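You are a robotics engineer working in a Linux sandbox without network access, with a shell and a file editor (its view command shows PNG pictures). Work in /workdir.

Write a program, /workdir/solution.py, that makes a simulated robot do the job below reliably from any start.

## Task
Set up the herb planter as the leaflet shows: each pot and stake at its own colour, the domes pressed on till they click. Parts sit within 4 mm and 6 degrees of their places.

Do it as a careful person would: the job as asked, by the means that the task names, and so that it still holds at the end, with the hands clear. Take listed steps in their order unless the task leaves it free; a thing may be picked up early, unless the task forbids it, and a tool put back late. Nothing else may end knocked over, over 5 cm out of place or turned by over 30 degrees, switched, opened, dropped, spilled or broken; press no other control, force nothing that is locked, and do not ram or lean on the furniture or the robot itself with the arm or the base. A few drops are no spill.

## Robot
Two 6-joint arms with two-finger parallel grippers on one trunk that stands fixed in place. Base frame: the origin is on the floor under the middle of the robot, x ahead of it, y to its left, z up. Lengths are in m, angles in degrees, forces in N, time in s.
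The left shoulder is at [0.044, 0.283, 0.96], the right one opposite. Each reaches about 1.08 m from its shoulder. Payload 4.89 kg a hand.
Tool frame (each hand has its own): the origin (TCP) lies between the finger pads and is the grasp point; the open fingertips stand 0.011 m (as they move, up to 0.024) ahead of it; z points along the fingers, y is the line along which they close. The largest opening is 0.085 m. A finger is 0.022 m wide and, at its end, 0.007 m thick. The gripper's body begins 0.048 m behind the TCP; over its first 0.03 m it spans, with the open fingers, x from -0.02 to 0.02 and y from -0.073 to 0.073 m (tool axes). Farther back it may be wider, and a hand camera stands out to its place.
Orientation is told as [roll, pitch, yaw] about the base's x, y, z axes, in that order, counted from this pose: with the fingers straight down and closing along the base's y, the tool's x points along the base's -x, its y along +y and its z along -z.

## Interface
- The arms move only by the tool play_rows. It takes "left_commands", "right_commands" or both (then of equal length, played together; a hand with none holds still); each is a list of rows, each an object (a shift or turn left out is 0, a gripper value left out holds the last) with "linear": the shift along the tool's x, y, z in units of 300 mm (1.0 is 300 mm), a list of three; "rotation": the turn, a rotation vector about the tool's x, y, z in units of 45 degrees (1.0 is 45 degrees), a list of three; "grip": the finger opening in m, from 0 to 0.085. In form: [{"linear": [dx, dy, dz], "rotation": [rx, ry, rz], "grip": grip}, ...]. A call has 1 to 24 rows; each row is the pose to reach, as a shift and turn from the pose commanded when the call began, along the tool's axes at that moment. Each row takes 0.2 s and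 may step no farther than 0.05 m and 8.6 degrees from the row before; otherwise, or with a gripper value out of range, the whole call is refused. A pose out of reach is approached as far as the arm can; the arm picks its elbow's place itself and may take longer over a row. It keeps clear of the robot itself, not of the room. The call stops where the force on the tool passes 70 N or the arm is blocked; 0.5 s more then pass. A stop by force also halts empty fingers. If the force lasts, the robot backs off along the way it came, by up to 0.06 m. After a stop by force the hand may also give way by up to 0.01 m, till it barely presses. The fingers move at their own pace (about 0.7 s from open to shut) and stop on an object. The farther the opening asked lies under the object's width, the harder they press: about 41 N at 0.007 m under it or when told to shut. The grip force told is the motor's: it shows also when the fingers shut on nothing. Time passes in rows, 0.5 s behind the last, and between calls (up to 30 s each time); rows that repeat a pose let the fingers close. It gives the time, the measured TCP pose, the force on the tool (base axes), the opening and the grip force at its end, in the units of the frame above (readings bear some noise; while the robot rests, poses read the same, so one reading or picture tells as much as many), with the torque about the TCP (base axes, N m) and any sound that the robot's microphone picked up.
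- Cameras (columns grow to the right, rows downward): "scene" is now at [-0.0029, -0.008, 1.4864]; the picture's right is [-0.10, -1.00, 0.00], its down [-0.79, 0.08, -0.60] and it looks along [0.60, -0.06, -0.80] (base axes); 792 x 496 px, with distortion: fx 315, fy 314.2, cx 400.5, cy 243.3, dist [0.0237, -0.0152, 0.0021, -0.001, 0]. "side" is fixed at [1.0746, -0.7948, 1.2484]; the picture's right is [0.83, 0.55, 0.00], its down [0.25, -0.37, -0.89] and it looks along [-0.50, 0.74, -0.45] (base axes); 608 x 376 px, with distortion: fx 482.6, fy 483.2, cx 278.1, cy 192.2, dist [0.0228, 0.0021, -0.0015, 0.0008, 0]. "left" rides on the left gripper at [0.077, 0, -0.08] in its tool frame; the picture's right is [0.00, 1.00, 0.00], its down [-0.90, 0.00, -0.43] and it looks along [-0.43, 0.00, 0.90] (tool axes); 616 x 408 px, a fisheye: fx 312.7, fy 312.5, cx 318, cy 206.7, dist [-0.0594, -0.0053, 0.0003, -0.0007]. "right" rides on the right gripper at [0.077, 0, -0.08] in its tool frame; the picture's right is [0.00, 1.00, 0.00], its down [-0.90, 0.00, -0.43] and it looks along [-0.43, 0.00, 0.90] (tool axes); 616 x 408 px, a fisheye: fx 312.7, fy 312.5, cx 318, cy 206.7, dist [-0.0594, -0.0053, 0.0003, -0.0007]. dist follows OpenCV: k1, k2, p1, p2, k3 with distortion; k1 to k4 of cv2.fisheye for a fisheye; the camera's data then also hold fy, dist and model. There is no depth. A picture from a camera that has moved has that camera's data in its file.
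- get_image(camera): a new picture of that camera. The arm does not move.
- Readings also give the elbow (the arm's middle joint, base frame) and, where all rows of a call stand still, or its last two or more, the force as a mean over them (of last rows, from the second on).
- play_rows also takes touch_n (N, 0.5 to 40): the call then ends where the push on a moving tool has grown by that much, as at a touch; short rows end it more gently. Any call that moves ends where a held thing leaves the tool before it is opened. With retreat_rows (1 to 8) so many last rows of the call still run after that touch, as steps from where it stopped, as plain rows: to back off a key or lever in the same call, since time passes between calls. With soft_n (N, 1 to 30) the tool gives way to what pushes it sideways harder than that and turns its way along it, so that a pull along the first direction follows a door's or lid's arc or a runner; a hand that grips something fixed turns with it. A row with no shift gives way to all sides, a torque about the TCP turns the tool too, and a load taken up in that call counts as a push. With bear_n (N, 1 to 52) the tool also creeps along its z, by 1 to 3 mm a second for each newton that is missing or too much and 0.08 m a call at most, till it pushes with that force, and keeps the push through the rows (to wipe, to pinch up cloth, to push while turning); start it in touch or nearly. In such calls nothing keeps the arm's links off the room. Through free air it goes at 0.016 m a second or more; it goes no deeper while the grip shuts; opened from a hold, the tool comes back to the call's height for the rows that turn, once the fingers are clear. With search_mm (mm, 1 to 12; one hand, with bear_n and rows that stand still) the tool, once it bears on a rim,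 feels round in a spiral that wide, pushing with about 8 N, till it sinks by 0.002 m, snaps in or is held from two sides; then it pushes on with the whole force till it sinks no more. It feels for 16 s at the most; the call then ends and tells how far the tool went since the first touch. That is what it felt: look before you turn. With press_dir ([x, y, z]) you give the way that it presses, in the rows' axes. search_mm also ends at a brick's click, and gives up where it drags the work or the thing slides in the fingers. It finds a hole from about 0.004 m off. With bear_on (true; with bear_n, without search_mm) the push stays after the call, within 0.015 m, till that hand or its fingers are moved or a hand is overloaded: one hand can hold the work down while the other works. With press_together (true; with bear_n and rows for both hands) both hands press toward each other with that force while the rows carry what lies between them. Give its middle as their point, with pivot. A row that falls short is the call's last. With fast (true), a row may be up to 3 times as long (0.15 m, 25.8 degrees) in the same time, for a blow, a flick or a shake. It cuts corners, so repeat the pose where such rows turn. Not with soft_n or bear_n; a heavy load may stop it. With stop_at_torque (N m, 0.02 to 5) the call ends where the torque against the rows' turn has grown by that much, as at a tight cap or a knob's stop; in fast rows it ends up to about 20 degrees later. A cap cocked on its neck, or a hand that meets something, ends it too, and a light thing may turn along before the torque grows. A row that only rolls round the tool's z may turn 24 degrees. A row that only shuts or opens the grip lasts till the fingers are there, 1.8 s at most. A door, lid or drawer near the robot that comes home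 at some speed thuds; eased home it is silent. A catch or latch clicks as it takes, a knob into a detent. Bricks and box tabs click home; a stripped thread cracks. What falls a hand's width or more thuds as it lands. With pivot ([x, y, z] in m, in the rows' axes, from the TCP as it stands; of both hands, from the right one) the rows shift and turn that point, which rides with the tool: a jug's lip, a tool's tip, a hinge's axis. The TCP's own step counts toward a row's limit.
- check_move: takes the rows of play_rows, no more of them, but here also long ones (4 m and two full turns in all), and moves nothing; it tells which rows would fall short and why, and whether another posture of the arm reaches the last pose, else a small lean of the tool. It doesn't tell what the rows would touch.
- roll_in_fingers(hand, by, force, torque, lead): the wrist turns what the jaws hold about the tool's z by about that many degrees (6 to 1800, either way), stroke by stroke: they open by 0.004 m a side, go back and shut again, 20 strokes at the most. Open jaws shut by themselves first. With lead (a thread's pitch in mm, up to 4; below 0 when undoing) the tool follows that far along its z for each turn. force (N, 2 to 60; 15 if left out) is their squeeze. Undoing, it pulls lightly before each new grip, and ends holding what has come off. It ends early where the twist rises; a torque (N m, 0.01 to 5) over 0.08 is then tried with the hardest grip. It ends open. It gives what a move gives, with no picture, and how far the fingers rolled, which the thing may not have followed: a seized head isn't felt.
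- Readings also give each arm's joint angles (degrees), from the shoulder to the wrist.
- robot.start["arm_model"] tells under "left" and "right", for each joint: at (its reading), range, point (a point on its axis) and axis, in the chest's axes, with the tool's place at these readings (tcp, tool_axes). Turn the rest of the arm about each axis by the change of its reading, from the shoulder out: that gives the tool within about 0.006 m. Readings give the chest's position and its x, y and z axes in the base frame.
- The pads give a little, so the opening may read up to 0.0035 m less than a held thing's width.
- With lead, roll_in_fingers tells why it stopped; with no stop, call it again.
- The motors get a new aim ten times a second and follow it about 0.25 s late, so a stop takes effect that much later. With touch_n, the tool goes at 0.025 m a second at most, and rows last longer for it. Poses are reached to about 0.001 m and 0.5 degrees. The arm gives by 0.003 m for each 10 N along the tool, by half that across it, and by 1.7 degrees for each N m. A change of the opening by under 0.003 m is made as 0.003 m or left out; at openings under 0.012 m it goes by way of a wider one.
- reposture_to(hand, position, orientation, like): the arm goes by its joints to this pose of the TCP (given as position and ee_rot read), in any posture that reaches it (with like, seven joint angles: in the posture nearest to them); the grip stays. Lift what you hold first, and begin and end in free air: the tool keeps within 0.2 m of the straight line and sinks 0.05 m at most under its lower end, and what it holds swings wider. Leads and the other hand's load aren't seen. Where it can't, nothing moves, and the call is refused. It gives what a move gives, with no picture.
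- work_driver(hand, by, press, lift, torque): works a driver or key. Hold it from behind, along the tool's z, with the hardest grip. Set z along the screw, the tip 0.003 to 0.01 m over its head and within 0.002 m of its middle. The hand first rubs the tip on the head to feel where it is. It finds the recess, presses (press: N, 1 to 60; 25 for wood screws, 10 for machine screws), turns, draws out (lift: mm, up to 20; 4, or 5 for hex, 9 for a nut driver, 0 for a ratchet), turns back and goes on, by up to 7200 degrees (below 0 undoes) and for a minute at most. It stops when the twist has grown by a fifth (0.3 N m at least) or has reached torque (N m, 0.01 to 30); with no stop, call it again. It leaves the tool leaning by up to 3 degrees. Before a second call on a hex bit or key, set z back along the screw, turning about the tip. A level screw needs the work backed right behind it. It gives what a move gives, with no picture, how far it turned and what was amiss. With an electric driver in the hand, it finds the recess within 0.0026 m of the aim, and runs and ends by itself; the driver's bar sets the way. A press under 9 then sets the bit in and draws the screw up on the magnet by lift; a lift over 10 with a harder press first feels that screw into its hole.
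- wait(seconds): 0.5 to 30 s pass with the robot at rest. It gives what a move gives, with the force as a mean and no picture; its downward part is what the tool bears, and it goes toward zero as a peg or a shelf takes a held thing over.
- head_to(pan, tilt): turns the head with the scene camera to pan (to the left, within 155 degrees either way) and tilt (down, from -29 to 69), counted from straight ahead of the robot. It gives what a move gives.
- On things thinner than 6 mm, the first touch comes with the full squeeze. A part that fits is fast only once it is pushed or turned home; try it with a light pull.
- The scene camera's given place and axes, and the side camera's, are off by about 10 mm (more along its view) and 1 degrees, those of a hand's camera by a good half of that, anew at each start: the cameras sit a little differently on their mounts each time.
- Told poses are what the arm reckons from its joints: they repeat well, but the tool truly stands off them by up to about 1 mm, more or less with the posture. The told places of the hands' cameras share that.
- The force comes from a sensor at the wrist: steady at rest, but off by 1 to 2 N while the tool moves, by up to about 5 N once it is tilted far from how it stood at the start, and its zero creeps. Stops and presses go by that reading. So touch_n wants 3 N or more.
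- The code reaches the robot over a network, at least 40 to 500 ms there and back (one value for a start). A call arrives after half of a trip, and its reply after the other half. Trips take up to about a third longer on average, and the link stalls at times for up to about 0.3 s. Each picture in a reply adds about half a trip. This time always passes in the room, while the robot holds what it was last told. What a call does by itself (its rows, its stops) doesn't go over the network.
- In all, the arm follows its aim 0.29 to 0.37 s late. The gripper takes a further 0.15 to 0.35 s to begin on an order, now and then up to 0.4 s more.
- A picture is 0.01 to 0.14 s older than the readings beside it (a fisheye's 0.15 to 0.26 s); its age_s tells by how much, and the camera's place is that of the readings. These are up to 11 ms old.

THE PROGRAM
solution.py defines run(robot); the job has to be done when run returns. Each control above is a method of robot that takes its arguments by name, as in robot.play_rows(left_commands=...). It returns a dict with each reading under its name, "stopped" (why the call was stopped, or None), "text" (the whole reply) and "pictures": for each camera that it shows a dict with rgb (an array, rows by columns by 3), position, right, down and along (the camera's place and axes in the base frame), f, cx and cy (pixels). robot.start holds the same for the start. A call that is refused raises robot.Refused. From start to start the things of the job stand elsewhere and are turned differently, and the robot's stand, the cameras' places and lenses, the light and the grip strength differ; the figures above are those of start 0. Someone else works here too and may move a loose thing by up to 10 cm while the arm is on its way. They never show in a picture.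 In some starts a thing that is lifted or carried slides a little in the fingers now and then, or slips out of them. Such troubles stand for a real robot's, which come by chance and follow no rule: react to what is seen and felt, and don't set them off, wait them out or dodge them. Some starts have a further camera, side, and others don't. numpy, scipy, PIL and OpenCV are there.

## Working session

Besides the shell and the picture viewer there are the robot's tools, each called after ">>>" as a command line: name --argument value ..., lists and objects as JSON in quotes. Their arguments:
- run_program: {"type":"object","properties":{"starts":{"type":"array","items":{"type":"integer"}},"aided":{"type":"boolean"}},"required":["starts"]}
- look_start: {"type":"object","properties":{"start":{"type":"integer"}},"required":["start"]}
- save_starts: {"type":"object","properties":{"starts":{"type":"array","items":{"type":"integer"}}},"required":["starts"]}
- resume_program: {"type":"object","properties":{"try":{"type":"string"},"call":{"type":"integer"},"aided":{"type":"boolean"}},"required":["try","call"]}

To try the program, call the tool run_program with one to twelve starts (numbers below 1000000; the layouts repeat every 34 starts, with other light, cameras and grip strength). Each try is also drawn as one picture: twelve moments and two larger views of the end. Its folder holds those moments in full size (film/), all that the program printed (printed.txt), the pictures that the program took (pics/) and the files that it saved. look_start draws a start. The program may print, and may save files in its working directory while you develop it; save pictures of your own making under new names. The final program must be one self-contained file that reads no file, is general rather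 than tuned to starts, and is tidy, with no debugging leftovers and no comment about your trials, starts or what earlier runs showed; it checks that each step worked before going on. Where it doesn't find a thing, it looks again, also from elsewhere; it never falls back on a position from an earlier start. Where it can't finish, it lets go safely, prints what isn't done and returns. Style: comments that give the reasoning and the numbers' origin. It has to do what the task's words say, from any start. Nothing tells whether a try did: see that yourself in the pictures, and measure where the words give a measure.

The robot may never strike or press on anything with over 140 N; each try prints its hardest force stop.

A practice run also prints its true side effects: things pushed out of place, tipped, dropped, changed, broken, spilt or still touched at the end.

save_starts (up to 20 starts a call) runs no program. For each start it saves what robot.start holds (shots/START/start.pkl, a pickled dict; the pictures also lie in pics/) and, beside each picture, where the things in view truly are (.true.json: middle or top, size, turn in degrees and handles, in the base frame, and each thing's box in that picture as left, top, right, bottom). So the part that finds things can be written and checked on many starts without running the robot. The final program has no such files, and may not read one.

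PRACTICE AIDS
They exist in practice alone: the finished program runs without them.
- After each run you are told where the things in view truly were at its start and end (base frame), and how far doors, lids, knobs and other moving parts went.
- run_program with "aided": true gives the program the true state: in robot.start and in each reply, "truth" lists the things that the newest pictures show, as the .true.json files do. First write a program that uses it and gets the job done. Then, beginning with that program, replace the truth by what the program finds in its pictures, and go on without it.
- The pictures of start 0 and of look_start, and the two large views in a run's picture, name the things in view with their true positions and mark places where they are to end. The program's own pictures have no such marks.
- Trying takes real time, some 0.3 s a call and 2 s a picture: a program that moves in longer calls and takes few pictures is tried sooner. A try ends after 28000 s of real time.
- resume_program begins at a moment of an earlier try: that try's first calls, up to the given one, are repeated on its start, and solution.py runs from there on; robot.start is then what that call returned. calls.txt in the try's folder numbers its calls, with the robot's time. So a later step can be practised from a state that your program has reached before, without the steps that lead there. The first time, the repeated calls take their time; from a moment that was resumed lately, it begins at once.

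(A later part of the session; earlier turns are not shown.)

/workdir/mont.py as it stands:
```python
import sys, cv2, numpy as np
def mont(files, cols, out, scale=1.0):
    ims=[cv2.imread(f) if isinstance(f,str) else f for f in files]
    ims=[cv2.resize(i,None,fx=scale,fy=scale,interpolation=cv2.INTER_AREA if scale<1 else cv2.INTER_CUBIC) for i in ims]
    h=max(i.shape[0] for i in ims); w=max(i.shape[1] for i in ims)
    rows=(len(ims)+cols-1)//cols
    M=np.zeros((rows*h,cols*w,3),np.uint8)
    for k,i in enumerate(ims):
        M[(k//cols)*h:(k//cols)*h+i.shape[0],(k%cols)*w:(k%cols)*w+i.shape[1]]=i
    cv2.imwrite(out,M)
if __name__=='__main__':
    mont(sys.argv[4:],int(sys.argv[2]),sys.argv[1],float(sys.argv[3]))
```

View /workdir/v/a.png

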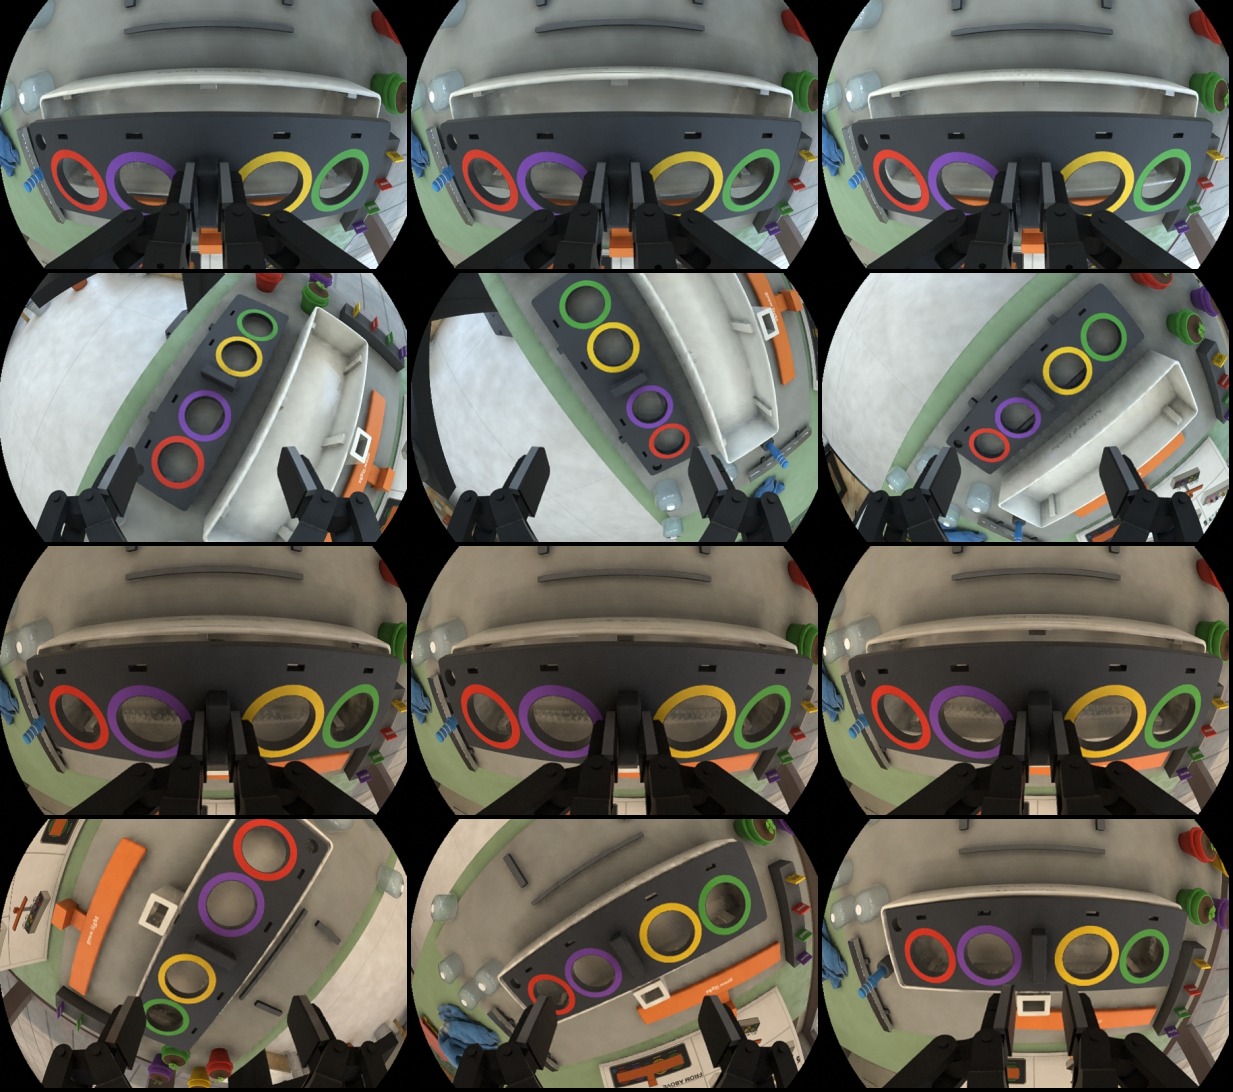

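```bash
cd /workdir && cmp solution.py old/solution_033.py && wc -l src/*.py && cat src/e_job.py
```

```text
  155 src/a_geom.py
  255 src/b_parts.py
  348 src/c_vision.py
  190 src/d_arm.py
  727 src/e_job.py
  108 src/z_dev.py
 1783 total
# ----------------------------------------------------------------------------------- the job

SEEN = 0.25  # a fit's quality is 0.35 to 0.8 on the thing itself, and mostly under 0.2 on clutter
SURE = 0.33  # asked where many poses are tried, or where a wrong one would lead the fingers
GONE = 0.15  # with less than this share of its edges a thing isn't there any more

Plan = collections.namedtuple("Plan", "cost arm grasp pick place final")


def at_rest(part, T, attitudes):
    """Whether a part in pose T has the same side up as in one of the attitudes."""
    return any(angle((T @ twin)[2, :3], rest[2, :3]) < 7 for twin in part.twins for rest in attitudes)


def note(*what):
    pass


class Job:
    def __init__(self, robot):
        self.robot = robot
        self.arms = [Arm(robot, side) for side in ("left", "right")]
        self.parts = make_parts()
        self.tank, self.deck = self.parts[:2]
        self.active = None  # the arm at work; the other one is parked
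        self.board = None   # the height of the kit's board
        self.kit = None     # the tank's first pose, by which board and leaflet are known
        self.holders = []   # poses of the holders in which stakes and gauge stood
        self.spots = []     # where parts stood on the bare board: places to set one down
        self.mistaken = []  # (shape, place) where a closer look found nothing
        self.before = []    # views of the board before anything was taken from it

    # -- where things are

    def others(self, *but):
        things = [(p.shape, p.pose) for p in self.parts if p.pose is not None and p not in but]
        return things + ([] if self.kit is None else [(LEAFLET, self.kit)])

    def obstacles(self, *but):
        return self.others(*but) + [(HOLDER, T) for T in self.holders]

    def relief(self, margin):
        """Gives a function for the height of the highest known thing within margin of points."""
        def cells(places):  # 10 mm wide, over all that the arms reach
            return tuple((places[:, :2] / 10 + 150).astype(int).clip(0, 299).T)

        tops = np.full((300, 300), float(self.board))
        for shape, T in self.obstacles():
            places = apply(T, shape.bulk.points)
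            np.maximum.at(tops, cells(places), places[:, 2])
        tops = ndimage.maximum_filter(tops, margin // 5 + 1)
        return lambda places: tops[cells(places)]

    def room(self, arm, tool, opening, part):
        """The least room that hand and arm have in this pose, but for the part they go for."""
        shape, links = hand(int(opening)), arm.links(tool)
        gaps = [min(gap(shape, tool, other, T), other.distance(apply(inv(T), links)).min() - 65)
                for other, T in self.obstacles(part)]
        # Beside the board a part lies lower. Fingers may brush the ground, as they feel their way.
        ground = min(self.board, part.shape.bottom(part.pose)) if part else self.board
        return min([shape.bottom(tool) - ground + 3] + gaps)

    def choose(self, arm, tools, costs, opening, part=None):
        """Of these tool poses the best, with its cost. The arm also has to reach the poses
        through which it comes and goes: straight above, and drawn back along the fingers."""
        best, found = np.inf, None
        if not len(tools):
            return best, found
        passable = arm.solve(raised(tools, 100))[1] & arm.solve(raised(tools @ shift(z=-60), 50))[1]
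        costs = costs + arm.strain(tools) + np.where(passable, 0, np.inf)
        for k in np.argsort(costs):
            if costs[k] >= best:
                break
            room = self.room(arm, tools[k], opening, part)
            cost = costs[k] + 0.5 * max(0, 7 - room) ** 2
            if room > 0.5 and cost < best:
                best, found = cost, tools[k]
        return best, found

    # -- moving about

    def travel(self, arm, goal, part=None, held=None, **options):
        """Goes up, across and down. An empty hand stays above the highest loose part, whether
        seen or not; a part is carried no higher than it takes to clear what lies under it."""
        points = hand(int(max(arm.opening, options.get("grip", 0)))).points
        floor, clear, pace = 78, 15, 40
        if part:
            # A held part may slide down the pads, and its far end may droop by some 12 degrees.
            points = np.r_[points, apply(held, part.shape.bulk.points)]
            floor, clear, pace = part.lift - 12, 20 + 0.2 * part.shape.radius, 30
        tops, route = self.relief(20), arm.route(arm.tool, goal, pace)
        needs = [T[2, 3] + (tops(p).clip(self.board + floor) + clear - p[:, 2]).max()
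                 for T in route for p in [apply(T, points)]]
        needs = np.maximum(ndimage.maximum_filter1d(needs, 3), min(arm.tool[2, 3], goal[2, 3]))
        if not part:
            needs = np.maximum(needs, [T[2, 3] for T in route])
        needs[[0, -1]] = np.maximum(needs[[0, -1]], (arm.tool[2, 3], goal[2, 3]))
        heights = np.minimum(np.maximum.accumulate(needs), np.maximum.accumulate(needs[::-1])[::-1])
        route = [raised(T, height - T[2, 3]) for T, height in zip(route, heights)]
        # The arm lags by 0.3 s; repeating the corners keeps it from cutting them.
        up = [route[0]] * 2 if heights[0] > arm.tool[2, 3] + 3 else []
        down = [route[-1]] * 2 + [goal] if heights[-1] > goal[2, 3] + 3 else []
        arm.go(*up, *route[1:-1], route[-1] if down else goal, *down, pace=pace + 5, **options)

    def park(self, arm):
        """Raises the hand and swings it out to its own side, clear of the other arm's work."""
        side = np.sign(arm.pivots[0, 1])
        self.travel(arm, shift(*arm.pivots[0, :2], self.board + 450) @ turn(Z, 45 * side)
                    @ shift(420) @ DOWN)

    def use(self, arm):
        if self.active not in (arm, None):
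            self.park(self.active)
        self.active = arm

    def look_at(self, point, distance, like=None, arms=None, slant=None):
        """Takes a picture of a point: with the tool turned about as in like, or from the
        direction slant, or else from above. Gives it in a list, empty if no hand gets there."""
        def cost(arm, T):
            if like is not None:
                return 0.1 * norm(rotvec(inv(like) @ T))
            lean, roll = angle(T[:3, 2], -Z), norm(rotvec(inv(arm.tool) @ T))
            if slant is None:
                return 0.2 * lean + 0.02 * roll
            return 0.05 * lean + 0.02 * roll + 0.3 * angle((T @ CAMERA)[:3, 3] - point, slant)

        # 18 degrees off the tool's axis the point shows well, and above the fingers.
        back = inv(shift(*CAMERA[:3, 3]) @ turn(Y, -18) @ shift(z=distance))
        tools = [shift(*point) @ turn(Z, yaw) @ turn(Y, lean) @ DOWN @ turn(Y, -18) @ back
                 for yaw in range(0, 360, 15) for lean in range(-40, 41, 20)]
        for _ in range(5):
            options = []
            for arm in arms or self.arms:
                costs = np.array([cost(arm, T) for T in tools]) + 6 * (arm is not self.active)
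                options.append((*self.choose(arm, tools, costs, 85), arm))
            _, tool, arm = min(options, key=lambda option: option[0])
            if tool is None:
                break
            with contextlib.suppress(Trouble):
                self.use(arm)
                if arm.can(tool):
                    self.travel(arm, tool, settle=3, grip=85)
                    return [arm.look()]
                arm.barred.append(tool)
        return []

    # -- finding things

    def find_deck(self):
        """The head looks for the deck, first as it stands, then with the arms out of the way."""
        pictures = self.robot.start["pictures"]
        for pan in (None, 0, -30, 30):
            if pan is not None:
                self.robot.head_to(pan=pan, tilt=50)
                pictures = self.robot.get_image(camera="scene")["pictures"]
            # All that the arms reach, at about the height of a table.
            self.deck.pose = spot_deck(View(pictures["scene"]), (550, 0, 760), 750)
            self.board = 760 if self.deck.pose is None else self.deck.pose[2, 3] - 18
            if pan is None:
                for arm in self.arms:
                    self.park(arm)
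            if self.deck.pose is not None:
                return
        raise Lost("the deck isn't to be seen")

    def calibrate(self, arm):
        """Finds how the hand's camera sits on its mount, from the deck seen from all round.
        Turns about the vertical show the sideways error, leans the error along the tool.
        Gives the pictures, or none if it didn't work."""
        deck, arm.mount = self.deck, np.eye(4)
        views = self.look_at(deck.centre, 320, arms=[arm])
        found = spot_deck(views[0], deck.centre, 300) if views else None
        if found is None:
            return []
        deck.pose = Fit(views, DECK, found, (3, 3, 6, 0, 0, 1)).pose
        for yaw, lean, distance in ((90, 20, 210), (90, -20, 190), (180, 20, 220), (180, -20, 220),
                                    (0, -20, 220), (0, 20, 220), (-90, 0, 190)):
            like = deck.pose @ turn(Z, yaw) @ turn(Y, lean) @ DOWN
            views += self.look_at(deck.centre, distance, like, [arm])
        for size in (1, 0.3):  # the task tells of some 6 mm and 0.6 degrees
            fit = Fit(views, DECK, deck.pose, size * np.array((6, 6, 6, 0, 0, 1)),
                      mount_spread=size * np.array((5, 5, 5, 0.6, 0.6, 0.6)))
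            deck.pose, arm.mount = fit.pose, arm.mount @ fit.mount
        note("calibrated", deck, fit)
        deck.views, self.board = views[-3:], deck.pose[2, 3] - 18
        return views if fit.support.min() > SEEN else []

    def survey(self):
        """Pictures of the board and its borders, most spots from two or more of them."""
        stations = [(x, -110) for x in (360, 150, -60, -270)] + [(x, 80) for x in (-270, -60, 150, 360)]
        return [view for x, y in stations for view in self.look_at(apply(self.kit, (x, y, -65)), 310)]

    def measure(self, part, views, guess, *sizes):
        """Fits a loose part in the views, once for each size: that scales how far off it may be."""
        tilt = 12 if part.strayed and part.base else part.tilt
        # The tank stands on the board, whose height is known better than its white rim shows it.
        spread = np.array((6, 6, 4 * (part is not self.tank), tilt, tilt, 300 / part.shape.radius))
        for size in sizes:
            centre = apply(guess, (0, 0, 47) if part.shape is DOME else part.shape.centre)
            holder = [(HOLDER, guess)] if part.holder and not part.strayed else []
            fit = Fit(views, part.shape, guess, size * spread, pose(centre), self.obstacles(part) + holder)
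            guess = fit.pose
        return fit

    def free(self, part, T, slack):
        """Whether a part could lie there: by the kit, and not within something else."""
        middle = apply(T, part.shape.centre)
        if self.kit is not None and AREA.distance(apply(inv(self.kit), [middle]))[0] > 0:
            return False
        if part.shape.bottom(T) < self.board - BOARD - 2 * slack:
            return False
        if sum(shape is part.shape and norm(place - middle) < 15 for shape, place in self.mistaken) > 1:
            return False
        return all(gap(part.shape, T, *thing) > -slack for thing in self.others(part))

    def nearest(self, views, point, count):
        tall = [(shape, T) for shape, T in self.others() if shape is LEAFLET]
        return sorted((view for view in views if view.sees(point[None], tall)[0]),
                      key=lambda view: norm(view.camera[:3, 3] - point))[:count]

    def usual_poses(self, part, views, centre, half):
        """Scores and guesses for a part that lies as it does in the kit."""
        turns = range(0, 360, int(500 / part.shape.radius)) if part.twins is not ROUND else [0]
        tall = [(shape, T) for shape, T in self.others(part) if shape in (TANK, LEAFLET)]
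        guesses = spot(views, part.shape, part.cue, raised(part.rest, self.board),
                       np.add(self.board, part.cuts), turns, centre, half, tall)
        return list(itertools.islice((g for g in guesses if self.free(part, g[1], 7)), 20))

    def resting(self, part, attitude):
        """The part's pose on the board, turned as in attitude, with its middle over the origin."""
        rest = pose(axes=attitude[:3, :3]) @ shift(*-part.shape.centre)
        return raised(rest, self.board - part.shape.bottom(rest))

    def likeness(self, part, fit):
        """Whether a find showed there already while the part still lay somewhere else."""
        origins = [p.origin for p in self.parts if p.shape is part.shape and p.origin is not None]
        if part.origin is None or any(gap(part.shape, T, part.shape, fit.pose) < 5 for T in origins):
            return False
        views = self.nearest(self.before, apply(fit.pose, part.shape.centre), 3)
        return Fit(views, part.shape, fit.pose, (0.5,) * 6).share > 0.6 * fit.share

    def accept(self, part, fit):
        part.pose, part.views = fit.pose, fit.views
        # A stake's faces look alike. A standing one keeps facing the way it does; a lying one
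        # gets its upper face, and so the leaning hand, to the side away from the domes.
        if "stake" in part.name and fit.pose[:3, 1] @ (self.kit[:3, 1] - 2 * Z) < 0:
            part.pose = fit.pose @ turn(Z, 180)
        note("found", part, fit)

    def find(self, part, views, centre, half):
        """Searches the views for a part that lies as it does in the kit."""
        fits = []
        for score, guess in self.usual_poses(part, views, centre, half):
            fit = self.measure(part, self.nearest(views, apply(guess, part.shape.centre), 3), guess, 1, 0.4)
            note("candidate", part, fit, score)
            if min(fit.quality, fit.share) > SEEN and self.free(part, fit.pose, 2.5):
                fits.append((fit.quality + fit.pinned + 0.4 * score, fit))
        if fits:
            self.accept(part, max(fits, key=lambda f: f[0])[1])

    def hunt(self, part, views, centre, half):
        """Searches the views for a part that may lie any way round, also on other things."""
        part.strayed = True
        guesses = [T for _, T in self.usual_poses(part, views, centre, half)[:6]]
        if part is self.deck:
            guesses += [T for T in (spot_deck(view, centre, half) for view in views) if T is not None]
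        ground, rests = self.board - BOARD, [self.resting(part, turn(X, tilt)) for tilt in part.stands]
        for rest in (None, *rests):
            heights = ground + np.arange(3, 150, 9) if rest is None else [apply(rest, part.shape.centre)[2]]
            spots = np.reshape([level_grid((*centre[:2], z), half)[::3, ::3] for z in heights], (-1, 3))
< truncated lines 279-433 >
...ce more from there."""
        for _ in range(4):
            plan = self.plan(part)
            arm, grip, expected = plan.arm, inv(part.pose) @ plan.pick, part.centre
            self.travel(arm, plan.pick @ shift(z=-60), aim=plan.pick, settle=3, grip=plan.grasp.width + 16)
            view = arm.look()
            fit = self.measure(part, [view], part.pose, 0.4)
            note("hover", part, fit)
            # Clutter passes more easily for a part that has no colour of its own.
            if fit.share < (SEEN if part.cue in TONE else SURE):
                self.doubt(part, f"the {part.name} isn't where it was seen")
            if norm(apply(fit.pose, part.shape.centre) - expected) > 5:
                part.views = []  # it has been moved since they were taken
            fit = self.measure(part, [view, *part.views[:4]], fit.pose, 0.3)
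            note("hover2", part, fit)
            part.pose, part.views = fit.pose, fit.views
            pick = part.pose @ grip
            if norm(part.centre - expected) < 4 and angle(pick[:3, 2], plan.pick[:3, 2]) < 5:
                return plan._replace(pick=pick)
        raise Trouble(f"the {part.name} doesn't keep still")

    def fetch(self, part):
        """Takes the part in the fingers."""
        _, arm, grasp, pick, _, _ = plan = self.approach(part)
        arm.go(pick @ shift(z=-40), aim=pick)
        if arm.feel(pick, 6) > 3:
            arm.barred.append(pick)
            arm.release(grasp.width + 16)
            raise Trouble(f"the fingers met something beside the {part.name}")
        arm.go(pick, settle=1)
        arm.grip(grasp.squeeze)
        note("gripped", part, arm)
        if not arm.holds(grasp):
            arm.barred.append(pick)
            arm.release(grasp.width + 16)
            self.doubt(part, f"the fingers didn't get hold of the {part.name}")
        if part.origin is None:
            part.origin = part.pose
        part.lose()
        return plan

    def check_hold(self, part, plan):
        if not plan.arm.holds(plan.grasp):
            raise Trouble(f"the {part.name} isn't in the fingers")

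    def set_down(self, part, plan, tool):
        """Lowers the held part till it touches, at a tool pose or else where the hand is."""
        arm, held = plan.arm, inv(plan.grasp.tool)
        with contextlib.suppress(Trouble):
            self.travel(arm, raised(tool, part.lift), part, held, aim=tool, settle=2)
        if arm.holds(plan.grasp):
            arm.feel(raised(arm.tool, self.board - 20 - part.shape.bottom(arm.tool @ held)))
        part.pose, part.views = arm.tool @ held, []
        if not arm.holds(plan.grasp):
            part.lose()
        note("setdown", part)
        arm.release(plan.grasp.width + 12)

    def see_held(self, part, arm, held, high=None):
        """Measures in one picture how a part sits in the fingers, and where its base is.

        It can only slide along the pads and turn between them. A picture tells depth poorly,
        so a slide counts only if it fits clearly better. Once the foot has touched the hole's
        rim, so much higher than expected, its height settles where it is on the line of sight.
        """
        view, guess = arm.look(), arm.tool @ held
        fit, slid = (Fit([view], part.shape, guess, spread, arm.tool, self.others(), toned=False)
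                     for spread in ((0.7, 0.3, 0.7, 0.2, 0.7, 0.5), (4, 0.3, 4, 0.3, 6, 1)))
        shares = fit.share, slid.share
        if slid.share > fit.share + 0.08:
            fit = slid
        if high is not None:
            sight, error = (fit.pose - view.camera)[:3, 3], (fit.pose - guess)[2, 3] + high
            if abs(error) < 5:  # else it has touched something other than the rim
                fit.pose = shift(*(-error * sight / sight[2])) @ fit.pose
        note("held", part, fit, arm, held, *shares, high)
        if fit.share < GONE:
            raise Trouble(f"the {part.name} doesn't show in the fingers")
        if not self.refresh(part.base, [view], [(part.shape, fit.pose)]):
            self.tank.lose()  # so that the whole planter is looked over
            raise Trouble(f"the {part.base.name} isn't where it was")
        return inv(arm.tool) @ fit.pose

    def insert(self, part, plan):
        """Brings the held part over its hole and feels it in, by light touches."""
        arm, held = plan.arm, inv(plan.grasp.tool)
        seat = inv(part.base.pose) @ plan.place @ held

        def miss(tool):
            return (inv(part.base.pose) @ tool @ held - seat)[:3, 3]

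        self.travel(arm, raised(plan.place, part.hover), part, held, aim=plan.place, settle=3)
        self.check_hold(part, plan)
        held = self.see_held(part, arm, held)
        # Where the hole may lie, seen from the aim. Across the camera's view the picture is
        # good to 0.4 mm, along it to 0.7 mm, and now and then it errs by three times that.
        line = np.arange(-40, 41) / 10
        offsets = np.stack(np.meshgrid(line, line, indexing="ij"), -1)
        across = unit((inv(part.base.pose) @ arm.tool)[:2, 1])
        square = (offsets @ across / 0.4) ** 2 + (offsets @ (across[::-1] * (1, -1)) / 0.7) ** 2
        belief = np.exp(-square / 2) + 0.02 * np.exp(-square / 18)
        for peck in range(30):
            chance = ndimage.uniform_filter(belief, [int(20 * p) + 1 for p in part.play], mode="constant")
            offset = offsets[np.unravel_index(chance.argmax(), chance.shape)]
            aim = part.base.pose @ shift(*offset) @ seat @ inv(held)
            for _ in range(3):  # each move ends some 0.5 mm off, by chance
                arm.go(raised(aim, part.depth + 4), pace=10, settle=1)
                if (abs(miss(arm.tool)[:2] - offset) < np.add(part.play, 0.1).clip(0, 0.7)).all():
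                    break
            arm.feel(raised(aim, -3))
            touched = arm.tool
            note("peck", part, offset, miss(touched), arm)
            self.check_hold(part, plan)
            high = miss(touched)[2] - part.depth
            if high < -min(7, 0.4 * part.depth):
                break
            if peck % 3 == 0:
                # Another height each time puts the foot before another background.
                rise = (0.7, 1.3, 1)[peck // 3 % 3] * (part.hover - part.depth)
                arm.go(raised(touched, rise), pace=10, settle=3)
                held = self.see_held(part, arm, held, high)
            else:
                arm.go(raised(touched, 2))
            tried = (abs(offsets - miss(touched)[:2]) < part.play).all(-1)
            belief *= 1 - 0.85 * ndimage.gaussian_filter(tried * 1.0, 1.5)
        else:
            arm.barred.append(plan.place)  # another grasp may do better
            raise Trouble(f"the {part.name} doesn't go in")
        for force in (7, 12):
            if miss(arm.tool)[2] > 1.5:
                arm.feel(raised(arm.tool, -miss(arm.tool)[2] - 3), force)
                note("push", part, offset, miss(arm.tool), arm)
        part.pose = arm.tool @ held
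        arm.release(plan.grasp.width + 7)

    def refresh(self, part, views, more=()):
        """A fresh measure of something that a part goes into; it may have been nudged.
        Tells whether it is there, as far as can be seen."""
        spread, pivot = np.array((0.7, 0.7, 0.2, 0.05, 0.05, 0.2)), part.pose
        if part.name == "mast":  # it leans by up to 1.2 degrees in its socket
            spread, pivot = np.array((0.4, 0.4, 0.3, 0.8, 0.8, 0.5)), part.pose @ shift(z=20)
        for size in (1, 6):
            fit = Fit(views, part.shape, part.pose, spread * (size, size, 1, 1, 1, size), pivot,
                      self.others(part) + list(more))
            note("base", part, fit)
            if fit.share > SURE:
                part.pose = fit.pose
                break
        return fit.share > GONE or fit.length < 12

    def check(self, part, views):
        """Measures a part in its hole. A picture tells depth poorly, so the part counts as off
        its seat only if that fits better."""
        home = part.home
        # The hole holds it sideways, but the mast's top may sway.
        play = np.add(part.play, 0.3).clip(0, 1) + np.radians(part.base.wobble) * abs(part.seat[2, 3])
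        fit, off = (Fit(views, part.shape, raised(home, up), (*play, *spread),
                        home @ shift(z=part.depth / 2), self.others(part), toned=part.shape is DOME)
                    for up, spread in ((0, (0.3, part.wobble, part.wobble, 1)),
                                       (max(0, (part.pose - home)[2, 3]), (3, 2, 2, 1.5))))
        shares = fit.share, off.share
        if off.share > fit.share + 0.03:
            fit = off
        note("check", part, fit, inv(home) @ fit.pose, *shares)
        if fit.length > 12:  # else too little of it shows
            part.pose, part.views = fit.pose, views
            if fit.quality < GONE:
                part.lose()

    def click(self, dome):
        """Presses on the knob with shut fingertips till the dome is heard to click."""
        knob = shift(*apply(dome.pose, (0, 0, 47)))
        tools = [knob @ turn(Z, yaw) @ DOWN @ shift(z=-fingertip(0)) for yaw in range(0, 360, 15)]
        for arm in sorted(self.arms, key=lambda arm: arm is not self.active):
            costs = np.array([0.05 * norm(rotvec(inv(arm.tool) @ T)) for T in tools])
            tool = self.choose(arm, tools, costs, 0, dome)[1]
            if tool is not None:
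                break
        else:
            raise Trouble("no hand reaches the dome's knob")
        self.use(arm)
        self.travel(arm, raised(tool, 45), aim=tool, settle=4, grip=0)
        arm.heard_snap = False
        arm.go(raised(tool, 6))
        arm.feel(raised(tool, -5))
        note("pressed", dome, arm, 4)
        for force in (30, 52):  # push fits take 5 to 45 N
            if not arm.heard_snap:
                arm.move(arm.tool, settle=10, bear_n=force)
                note("pressed", dome, arm, force)
        dome.clicked = arm.heard_snap
        arm.move(raised(arm.tool, 50), pace=20)

    def carry(self, part):
        """Takes a part to its place, or to where it can be taken in a better way."""
        if part.shape is LAMP:  # once held, it may hide the mast's top
            arms, top = [self.plan(part).arm], part.base.pose @ shift(z=180)
            self.refresh(part.base, [view for slant in (Z - top[:3, 0] / 2, Z - top[:3, 1] / 2)
                                     for view in self.look_at(top[:3, 3], 170, None, arms, slant)])
        plan = self.fetch(part)
        arm = plan.arm
        try:
            arm.go(raised(arm.tool, part.lift), pace=8)
            self.check_hold(part, plan)
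            part.clicked = arm.heard_snap = False
            if plan.final:
                self.insert(part, plan)
        except Trouble:
            if arm.holds(plan.grasp):
                self.set_down(part, plan, plan.pick)
            else:
                part.last = apply(arm.tool @ inv(plan.grasp.tool), part.shape.centre)
                arm.release(plan.grasp.width + 16)
            raise
        if plan.final:
            part.clicked, view = arm.heard_snap, arm.look()
            self.refresh(part.base, [view])
            self.check(part, [view])
            if not part.sits():
                raise Trouble(f"the {part.name} doesn't seem to be home")
        else:
            self.set_down(part, plan, plan.place)
            self.look_round(apply(plan.place, (0, 0, 0)))

    def install(self, part):
        """One try at getting a part, which has been found, into its place."""
        if not part.sits():
            self.carry(part)
        if part.sits():
            part.pose = part.pose @ part.twin
            if part.shape is DOME and not part.clicked:
                self.click(part)
            part.placed = part.shape is not DOME or part.clicked
            if not part.placed:
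                self.carry(part)  # lifted off and set on anew, it may click at the next try

    def lay_out(self):
        """Calibrates the hands' cameras and finds all the parts."""
        self.find_deck()
        views = {arm: self.calibrate(arm) or self.calibrate(arm) for arm in self.arms}
        self.arms = [arm for arm in self.arms if views[arm]]
        if not self.arms:
            raise Lost("the hands' cameras don't make out the deck")
        views = sum(views.values(), [])
        for distance in (400, 330):
            views += self.look_at(apply(self.deck.pose, (0, 130, 0)), distance)
            if self.find_planter(views, self.deck.centre):
                break
        else:
            raise Lost("the tank isn't to be seen")
        self.kit = self.tank.pose
        views = self.before = self.survey()
        self.tank.pose = self.measure(self.tank, views, self.tank.pose, 1, 0.3).pose
        for part in self.parts[2:]:
            self.find(part, views, self.tank.centre, 540)
            if part.pose is not None and part.holder:
                self.holders.append(part.pose)
            if part.pose is not None and 0 in part.stands and abs(part.pose[2, 3] - self.board) < 3:
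                self.spots.append(apply(self.kit, apply(inv(self.kit), part.centre).clip(*MIDDLE))[:2])
        for part in self.parts[2:]:
            if part.pose is None:
                self.hunt(part, views, self.tank.centre, 540)
                if part.pose is not None:
                    part.lose()
                    self.look_round(part.last)

    def work(self):
        """Takes the first step that isn't done, till a last look all round shows them all done.
        Within a step, a part that gave trouble waits till the others are out of its way."""
        while True:
            part = min((p for p in self.parts if not p.placed), key=lambda p: (p.step, p.tries), default=None)
            if part is None:
                self.look_round(self.tank.centre, 380)
                if all(part.placed for part in self.parts):
                    return
                continue
            part.tries += 1
            if part.tries > 12:
                raise Lost(f"giving up on the {part.name}")
            try:
                if part.pose is None:
                    self.search(part)
                else:
                    self.install(part)
            except Trouble as trouble:
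                print(trouble)
                note("trouble", part)
                self.look_round(part.centre if part.pose is not None else
                                part.last if part.last is not None else self.kit[:3, 3])


def run(robot):
    job = Job(robot)
    try:
        job.lay_out()
        job.work()
    except (Lost, Trouble, robot.Refused) as trouble:
        print(trouble)
    if job.active:
        with contextlib.suppress(Trouble):
            job.park(job.active)
    left = [part.name for part in job.parts[1:] if not part.placed]
    print("Not done: " + ", ".join(left) if left else "The planter is set up.")
```

```bash
cd /workdir && cat t61.py && echo ------- && cat t62.py && echo ------- && cat t63.py && echo ---- && cat dev.py && ls
```

```text
# replays lay_out on the pictures of a run of the clean program
from dev import *
import sys
def pics(run):
    out=[]
    for f in sorted(glob.glob(f'runs/{run}/pics/*.png')):
        n,cam=os.path.basename(f)[:-4].split('_')
        if int(n): out.append((int(n),cam,f))
    return out
def pic(f):
    p=json.load(open(f[:-4]+'.json')); p['rgb']=cv2.imread(f)[...,::-1]; return p
def replay(run,note=lambda *a:None):
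    s=int(run.split('start')[1])%34
    class R: start=pickle.load(open(f'shots/{s}/start.pkl','rb'))
    j=Job(R); A={a.side:a for a in j.arms}; P=pics(run); Job.hunt.__globals__['note']=note
    j.deck.pose=spot_deck(View(pic([f for n,c,f in P if c=='scene'][0])),(550,0,760),750); j.board=j.deck.pose[2,3]-18
    j.find_deck=lambda:None; P=[p for p in P if p[1]!='scene']; j.P=P; j.A=A; it=iter(P)
    def look_at(*a,**k):
        n,c,f=next(it); v=View(pic(f),A[c],85); v.index=n; return [v]
    j.look_at=look_at; j.lay_out(); j.V=lambda n,op=85:[View(pic(f),A[c],op) for k,c,f in P if k==n][0]
    return j
if __name__=='__main__':
    L=[]
    def note(w,p,f=None,*a):
        if p.name==sys.argv[2]: L.append((w,f,a))
    j=replay(sys.argv[1],note); part=[p for p in j.parts if p.name==sys.argv[2]][0]
    for w,f,a in L: print(w,apply(inv(j.kit)@f.pose,part.shape.centre).round(),f.pose[:3,2].round(2),f'q{f.quality:.2f} p{f.pinned:.2f} L{f.length:.0f}',np.round(a,2),[v.index for v in f.views],j.free(part,f.pose,2.5))
    print('true',apply(inv(j.kit),(983,-135,766)))
    pickle.dump(dict(kit=j.kit,board=j.board,mounts={k:a.mount for k,a in j.A.items()},poses={p.name:p.pose for p in j.parts},views=[v.index for v in j.before]),open('/tmp/j134.pkl','wb'))
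-------
from t61 import *
S=pickle.load(open('/tmp/j134.pkl','rb'))
class R: start=pickle.load(open(f'shots/32/start.pkl','rb'))
j=Job(R); A={a.side:a for a in j.arms}; F={n:(c,f) for n,c,f in pics('033_start134')}; P={p.name:p for p in j.parts}
for k,m in S['mounts'].items(): A[k].mount=m
def V(n,op=85): v=View(pic(F[n][1]),A[F[n][0]],op); v.index=n; return v
j.kit=S['kit']; j.board=S['board']; j.before=[V(n) for n in S['views']]
for n,T in S['poses'].items(): P[n].pose=T
j.holders=[p.pose for p in j.parts if p.holder]; mast=P['mast']; mast.pose=None
TRUE=shift(983,-135,766)@turn(Z,-45)@turn(X,90)@shift(z=-100)
def note(w,p,f=None,*a):
    if w=='found' or w=='candidate' and f.share>.3 and f.pinned>.1 and j.free(p,f.pose,3): print('  ',w,apply(inv(j.kit)@f.pose,p.shape.centre).round(),(inv(j.kit)@f.pose)[:3,2].round(2),(inv(j.kit)@f.pose)[2,:2].round(2),f'sh{f.share:.2f} p{f.pinned:.2f} L{f.length:.0f}',[v.index for v in f.views],(f.support*100).astype(int))
Job.hunt.__globals__['note']=note
if __name__=='__main__':
    f=j.measure(mast,j.nearest(j.before,np.array((983,-135,766.)),3),TRUE,1,.4); note('found',mast,f)
    tile([draw(v,MAST,f.pose,size=400,lines=l) for l in (0,1) for v in f.views],cols=3)
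    print('survey'); t=time.time(); j.hunt(mast,j.before,j.tank.centre,540); print(time.time()-t); mast.pose=None
    for p in j.parts[1:-2]: p.pose=p.goal; p.placed=True
    N=[n for n in F if n>393]
    for idx in (N[0:4],N[4:8],N[8:12],N[13:17]):
        views=[V(n) for n in idx]; c=np.mean([v.camera[:3,3]+v.camera[:3,2]*(j.board-v.camera[2,3])/v.camera[2,2] for v in views],0)
        print(idx); j.hunt(mast,views,c,220); mast.pose=None
-------
from t61 import *
L=[]
def note(w,p,f=None,*a):
    if p.name=='tank' and isinstance(f,Fit): print(w,show(f.pose),f'q{f.quality:.2f} sh{f.share:.2f} p{f.pinned:.2f} L{f.length:.0f}',a)
j=replay('033_start131',note); print('tank',show(j.tank.pose),'true',show(shift(668,-32,816)@turn(Z,-45)))
for n in (116,120,131,142,153,164,175,202,207,219,230,240,252,257):
    v=j.V(n,12); tool=v.told@inv(CAMERA); print(n,show(tool@inv(DOWN)))
deck=j.deck; ims=[]
for n in (116,131,175,207,252):
    v=j.V(n,12); tool=v.told@inv(CAMERA); held=inv([g for g in deck.grasps if abs(g.tool[2,2])>.99 and (tool@inv(g.tool))[:3,0]@j.tank.pose[:3,0]>0][0].tool)
    for sp in ((0.7, 0.3, 0.7, 0.2, 0.7, 0.5), (4, 0.3, 4, 0.3, 6, 1)):
        f=Fit([v],DECK,tool@held,sp,tool,toned=False); print(n,'deck',show(f.pose),round(f.share,2))
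    T=j.tank.pose; j.refresh(j.tank,[v],[(DECK,f.pose)]); ims.append(draw(v,TANK,j.tank.pose,[(DECK,f.pose)],size=1200)); j.tank.pose=T
tile(ims[:3],cols=1)
----
import glob,pickle,json,time,os
src=''.join(open(f).read() for f in sorted(glob.glob('/workdir/src/[a-y]_*.py')))
exec(compile(src,'sol','exec'))
from mont import mont
def heading(T):
    return np.degrees(np.arctan2(T[1, 0], T[0, 0]))


def level(T):
    """The same place and heading, standing upright."""
    return pose(T[:3, 3]) @ turn(Z, heading(T))


np.set_printoptions(suppress=True,precision=2,linewidth=170)
class FA:
    def __init__(s,m=None): s.mount=np.eye(4) if m is None else m
def draw(v,shape,T,others=(),zoom=4,pad=14,size=None,lines=True):
    b,pl=outline(v,shape,T,others); c=v.project(apply(T,shape.points))
    ok=v.inside(c); c=c[ok] if ok.any() else np.array([[300,200.]])
    lo=np.maximum(c.min(0)-pad,0).astype(int); hi=np.minimum(c.max(0)+pad,v.rgb.shape[1::-1]).astype(int)
    if size: zoom=size/max(hi-lo)
    im=cv2.resize(v.rgb[lo[1]:hi[1],lo[0]:hi[0],::-1].clip(0,255).astype(np.uint8),None,fx=zoom,fy=zoom,interpolation=cv2.INTER_CUBIC)
    if lines:
        for m,a,q in zip(b[:,0],b[:,1],pl):
            p=((v.project(apply(T,[m-a*.2,m+a*.2]))-lo+.5)*zoom-.5)*16
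            cv2.line(im,tuple(p[0].astype(int)),tuple(p[1].astype(int)),(255,255,0) if q else (255,0,255),1,cv2.LINE_AA,4)
    return im
K2=shift(575,-125,0)@turn(Z,-45)
def show(T,K=K2):
    L=inv(K)@T; return f'{L[:3,3]} r{rotvec(L)}'
A2={'left':FA(),'right':FA()}
def L(n,run='005_start2',h=None,op=85):
    d=pickle.load(open(f'runs/{run}/{n}.pkl','rb'))
    h=h or ('right' if n[:4] in('calR','gaug','mast','dome') else 'left')
    v=View(d['pic'],A2[h],op); v.name=n; return v
if os.path.exists('/workdir/m2.pkl'):
    for h,m in pickle.load(open('/workdir/m2.pkl','rb')).items(): A2[h].mount=m

def load(run):
    d=pickle.load(open(f'/workdir/runs/{run}/dev.pkl','rb'))
    d['arms']={h:FA(m) for h,m in d['mounts'].items()}
    class VS:
        def __getitem__(s,i):
            if isinstance(i,(list,range,tuple)): return [s[k] for k in i]
            sh=d['shots'][i]; p=dict(sh['pic']); p['rgb']=cv2.imread(f'/workdir/runs/{run}/'+sh['file'])[...,::-1]
            v=View(p,d['arms'].get(sh['camera']),sh.get('opening',85)); v.index=i; v.tool=sh.get('tool'); return v
    d['v']=VS()
    return d
def tile(ims,name='v/a.png',cols=4):
    H=max(i.shape[0] for i in ims)+4;W=max(i.shape[1] for i in ims)+4;n=len(ims);out=np.zeros(((n+cols-1)//cols*H,cols*W,3),np.uint8)
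    for k,i in enumerate(ims): out[k//cols*H:k//cols*H+i.shape[0],k%cols*W:k%cols*W+i.shape[1]]=i
    cv2.imwrite(name,out)
def truths(d):
    T={}
    for sh in d['shots'][:22]:
        for t in sh['truth'] or []: T[(t['name'],tuple(t['centre']))]=t
    return list(T.values())
NAMES = {'green': 'basil', 'yellow': 'dill', 'purple': 'thyme', 'red': 'cress'}
def terr(part,T,tr,K):
    n=part.name.split()
    key = 'clear dome' if n[0] == 'dome' else {'deck': 'pot deck', 'gauge': 'water gauge', 'mast': 'lamp mast', 'lamp': 'grow lamp', 'tank': 'none'}.get(n[0]) or NAMES[n[0]] + (' seedling pot' if n[1] == 'pot' else ' stake')
    c = apply(T, {'pot': (0, 0, 35), 'deck': (0, 0, 4)}.get(n[-1] if n[0] != 'dome' else '', part.shape.centre))
    m=[x for x in tr if x['name']==key]
    if not m: return np.zeros(3),None
    x=min(m,key=lambda x:norm(np.multiply(x['centre'],1e3)-c))
    return K[:3,:3].T@(c-np.multiply(x['centre'],1e3)),x
def fakejob(d):
    class R: start=d['start']
    j=Job(R)
    for a in j.arms: a.mount=d['mounts'][a.side]
    return j
cal2.npy
cases.pkl
dev.py
dv.py
kin.py
lib0.py
lib1.py
log.txt
m0.py
m107.pkl
m2.pkl
mk.sh
mkdev.sh
mkfinal.py
mkresume.py
mont.py
old
pics
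rep.py
runs
shots
solution.py
src
st2.py
start0
stats.py
t1.py
t10.py
t11.py
t12.py
t13.py
t14.py
t15.py
t16.py
t17.py
t18.py
t19.py
t2.py
t20.py
t21.py
t22.py
t23.py
t24.py
t25.py
t26.py
t27.py
t28.py
t29.py
t3.py
t30.py
t31.py
t32.py
t33.py
t34.py
t35.py
t4.py
t40.py
t41.py
t42.py
t43.py
t44.py
t45.py
t46.py
t47.py
t48.py
t49.py
t5.py
t50.py
t51.py
t52.py
t53.py
t54.py
t55.py
t56.py
t57.py
t58.py
t59.py
t6.py
t60.py
t61.py
t62.py
t63.py
t7.py
t8.py
t9.py
truth.py
v
```

```bash
cd /workdir && sed -n 266,440p src/e_job.py
```

```text
            guesses += [T for T in (spot_deck(view, centre, half) for view in views) if T is not None]
        ground, rests = self.board - BOARD, [self.resting(part, turn(X, tilt)) for tilt in part.stands]
        for rest in (None, *rests):
            heights = ground + np.arange(3, 150, 9) if rest is None else [apply(rest, part.shape.centre)[2]]
            spots = np.reshape([level_grid((*centre[:2], z), half)[::3, ::3] for z in heights], (-1, 3))
            spots = spots[spots[:, 2] < self.relief(30)(spots) + 35]
            spots = spots[AREA.distance(apply(inv(self.kit), spots)) < 0]
            spots = spots[sum(view.sees(spots, self.others()) for view in views) > 1]
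            if len(spots):
                guesses += swarm(views, part.shape, part.cue, spots, ground, rest)
        # It may also have dropped into its own place or a like one, where it overlaps its base.
        seats = [p.goal for p in self.parts if p.step == part.step and p.base.placed and not p.placed]
        fits = []
        for guess in guesses + seats:
            near = self.nearest(views, apply(guess, part.shape.centre), 4)
            fit = self.measure(part, near, guess, 0.7, 0.4, 0.3)
            seated = any(norm((fit.pose - T)[:3, 3]) < 6 for T in seats)
            note("candidate", part, fit, fit.share)
            if fit.share > SURE and fit.pinned > GONE and fit.length > 25 and (
                    seated or self.free(part, fit.pose, 3) and not self.likeness(part, fit)):
                # Of two good fits, that in which it lies at rest is the likelier.
                usual = at_rest(part, fit.pose, (part.rest, *rests))
                fits.append(((fit.share - GONE) * fit.length ** 0.5 * (1.3 if usual else 1), fit))
        if fits:
            self.accept(part, max(fits, key=lambda f: f[0])[1])

    def take_stock(self, views, centre, half):
        """Brings what is known of the things round a place up to date."""
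        def around(place):
            return place is None or norm((place - centre)[:2]) < half

        if (self.tank.pose is None or around(self.tank.centre)) and not self.find_planter(views, centre):
            return
        for part in self.parts[1:]:
            covered = part.cover and part.cover.placed
            if part.pose is not None and around(part.centre) and not covered:
                measure = self.check if part.sits(higher=12) else self.confirm
                measure(part, self.nearest(views, part.centre, 4))
                part.placed = part.placed and part.sits()
        for part in self.parts:
            if part.pose is None and around(part.last):
                self.hunt(part, views, centre, half)

    def confirm(self, part, views):
        """Measures a loose part anew, if enough of it shows."""
        fit = self.measure(part, views, part.pose, 0.7, 0.3)
        note("stock", part, fit)
        if fit.length > 25 and fit.share < SEEN:
            part.lose()
        elif fit.length > 25 and norm((fit.pose - part.pose)[:3, 3]) > 3:
            self.accept(part, fit)

    def find_planter(self, views, centre):
        """Measures the tank anew or searches for it, and tells whether it is there.
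        Whatever sits in it has gone along with it."""
        tank, was = self.tank, self.tank.pose
        inside = [(part, part.pose) for part in self.parts[1:] if part.placed]
        if was is not None:
            self.confirm(tank, self.nearest(views, tank.centre, 4))
        if tank.pose is None:
            for part, _ in inside:
                part.pose = None
            self.find(tank, views, centre, 380)
        tank.placed = tank.pose is not None
        for part, old in inside:
            moved = tank.placed and tank.pose is not was and part.base.pose is not None
            part.pose = part.goal if moved else old
        return tank.placed

    def doubt(self, part, why):
        """Gives up where a part seemed to be, so that it is looked for afresh. After two
        doubts that place is passed over, till the part has turned up nowhere else."""
        self.mistaken.append((part.shape, part.centre))
        part.lose()
        raise Trouble(why)

    def look_round(self, point, distance=270):
        """Takes stock of a place from four sides."""
        centre = np.r_[point[:2], self.board]
        views = [view for yaw, lean in ((0, 28), (90, 28), (0, -28), (90, -28)) for view in
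                 self.look_at(centre, distance, slant=apply(turn(Z, yaw) @ turn(Y, lean), Z))]
        note("searching", self.tank, len(views))
        if views:
            self.take_stock(views, centre, 220)

    def search(self, part):
        """Looks for a part round where it was last, then all over the table."""
        if part.last is not None:
            self.look_round(part.last)
        if part.pose is None:
            self.take_stock(self.survey(), self.kit[:3, 3], 540)
            if part.pose is None:
                part.tries += 2  # after four such searches it is gone for good
                self.mistaken = []
                raise Trouble(f"the {part.name} isn't to be seen")
            place = part.centre
            part.lose()
            self.look_round(place)  # what shows from afar has to show from near by as well

    # -- handling a part

    def stopovers(self, part):
        """Free poses nearby in which a part can be set down for a new grip: in one of its
        known ways, or the way up in which it lies now."""
        found, attitudes = [], [turn(X, tilt) for tilt in part.stands]
        if not at_rest(part, part.pose, attitudes):
            attitudes.append(part.pose)
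        for attitude in attitudes:
            rest = self.resting(part, attitude)
            yaws = [0] if abs(rest[2, 2]) > 0.99 and part.twins is ROUND else range(0, 360, 30)
            spots = sorted(self.spots, key=lambda spot: norm(spot - part.centre[:2]))
            poses = (shift(*spot) @ turn(Z, yaw) @ rest for spot in spots for yaw in yaws)
            poses = (T for T in poses if all(gap(part.shape, T, *o) > 9 for o in self.obstacles(part)))
            found += itertools.islice(poses, 72)
        return found

    def stages(self, part):
        """Lists of poses: the part's goal, then the stopovers one new grip from it, then two."""
        targets = [part.goal]
        yield targets
        stopovers = self.stopovers(part)
        for _ in range(2):
            ways = [(arm, grasp) for arm in self.arms for grasp in part.grasps
                    if self.reach(arm, part, grasp, targets, grasp.width + 7)[0] < np.inf]
            targets = [T for T in stopovers if any(
                self.reach(arm, part, grasp, [T], grasp.width + 16)[0] < 25 for arm, grasp in ways)]
            yield targets

    def reach(self, arm, part, grasp, poses, opening):
        """The best tool pose, leaning by under 60 degrees, for a grasp at any of a part's poses."""
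        tools = np.array([T @ twin @ grasp.tool for T in poses for twin in part.twins]).reshape(-1, 4, 4)
        leans = angle(tools[:, :3, 2], -Z)
        return self.choose(arm, tools[leans < 60], 0.05 * leans[leans < 60], opening, part)

    def plan(self, part):
        """The arm and grasp that serve both where the part lies and where it has to go."""
        for stage, targets in enumerate(self.stages(part)):
            for _ in range(8):
                best = Plan(np.inf, *[None] * 5)
                for grasp, arm in itertools.product(part.grasps, self.arms):
                    cost = grasp.cost + 3 * (arm is not self.active)
                    if cost < best.cost:
                        more, pick = self.reach(arm, part, grasp, [part.pose], grasp.width + 16)
                        cost += more
                    if cost < best.cost:
                        more, place = self.reach(arm, part, grasp, targets, grasp.width + 7)
                        if cost + more < best.cost:
                            best = Plan(cost + more, arm, grasp, pick, place, stage == 0)
                if best.arm is None:
                    break
                self.use(best.arm)
                note("plan", part, *best)
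                if best.arm.can(best.pick, best.place):
                    return best
                best.arm.barred.append(best.place if best.arm.can(best.pick) else best.pick)
        part.tries += 1  # this changes only if its fellows make way or it was measured wrongly
        self.doubt(part, f"no grasp reaches the {part.name}")

    def approach(self, part):
        """Brings the open hand just over the part and measures it once more from there."""
        for _ in range(4):
            plan = self.plan(part)
            arm, grip, expected = plan.arm, inv(part.pose) @ plan.pick, part.centre
            self.travel(arm, plan.pick @ shift(z=-60), aim=plan.pick, settle=3, grip=plan.grasp.width + 16)
            view = arm.look()
            fit = self.measure(part, [view], part.pose, 0.4)
            note("hover", part, fit)
            # Clutter passes more easily for a part that has no colour of its own.
            if fit.share < (SEEN if part.cue in TONE else SURE):
                self.doubt(part, f"the {part.name} isn't where it was seen")
            if norm(apply(fit.pose, part.shape.centre) - expected) > 5:
                part.views = []  # it has been moved since they were taken
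            fit = self.measure(part, [view, *part.views[:4]], fit.pose, 0.3)
            note("hover2", part, fit)
            part.pose, part.views = fit.pose, fit.views
```

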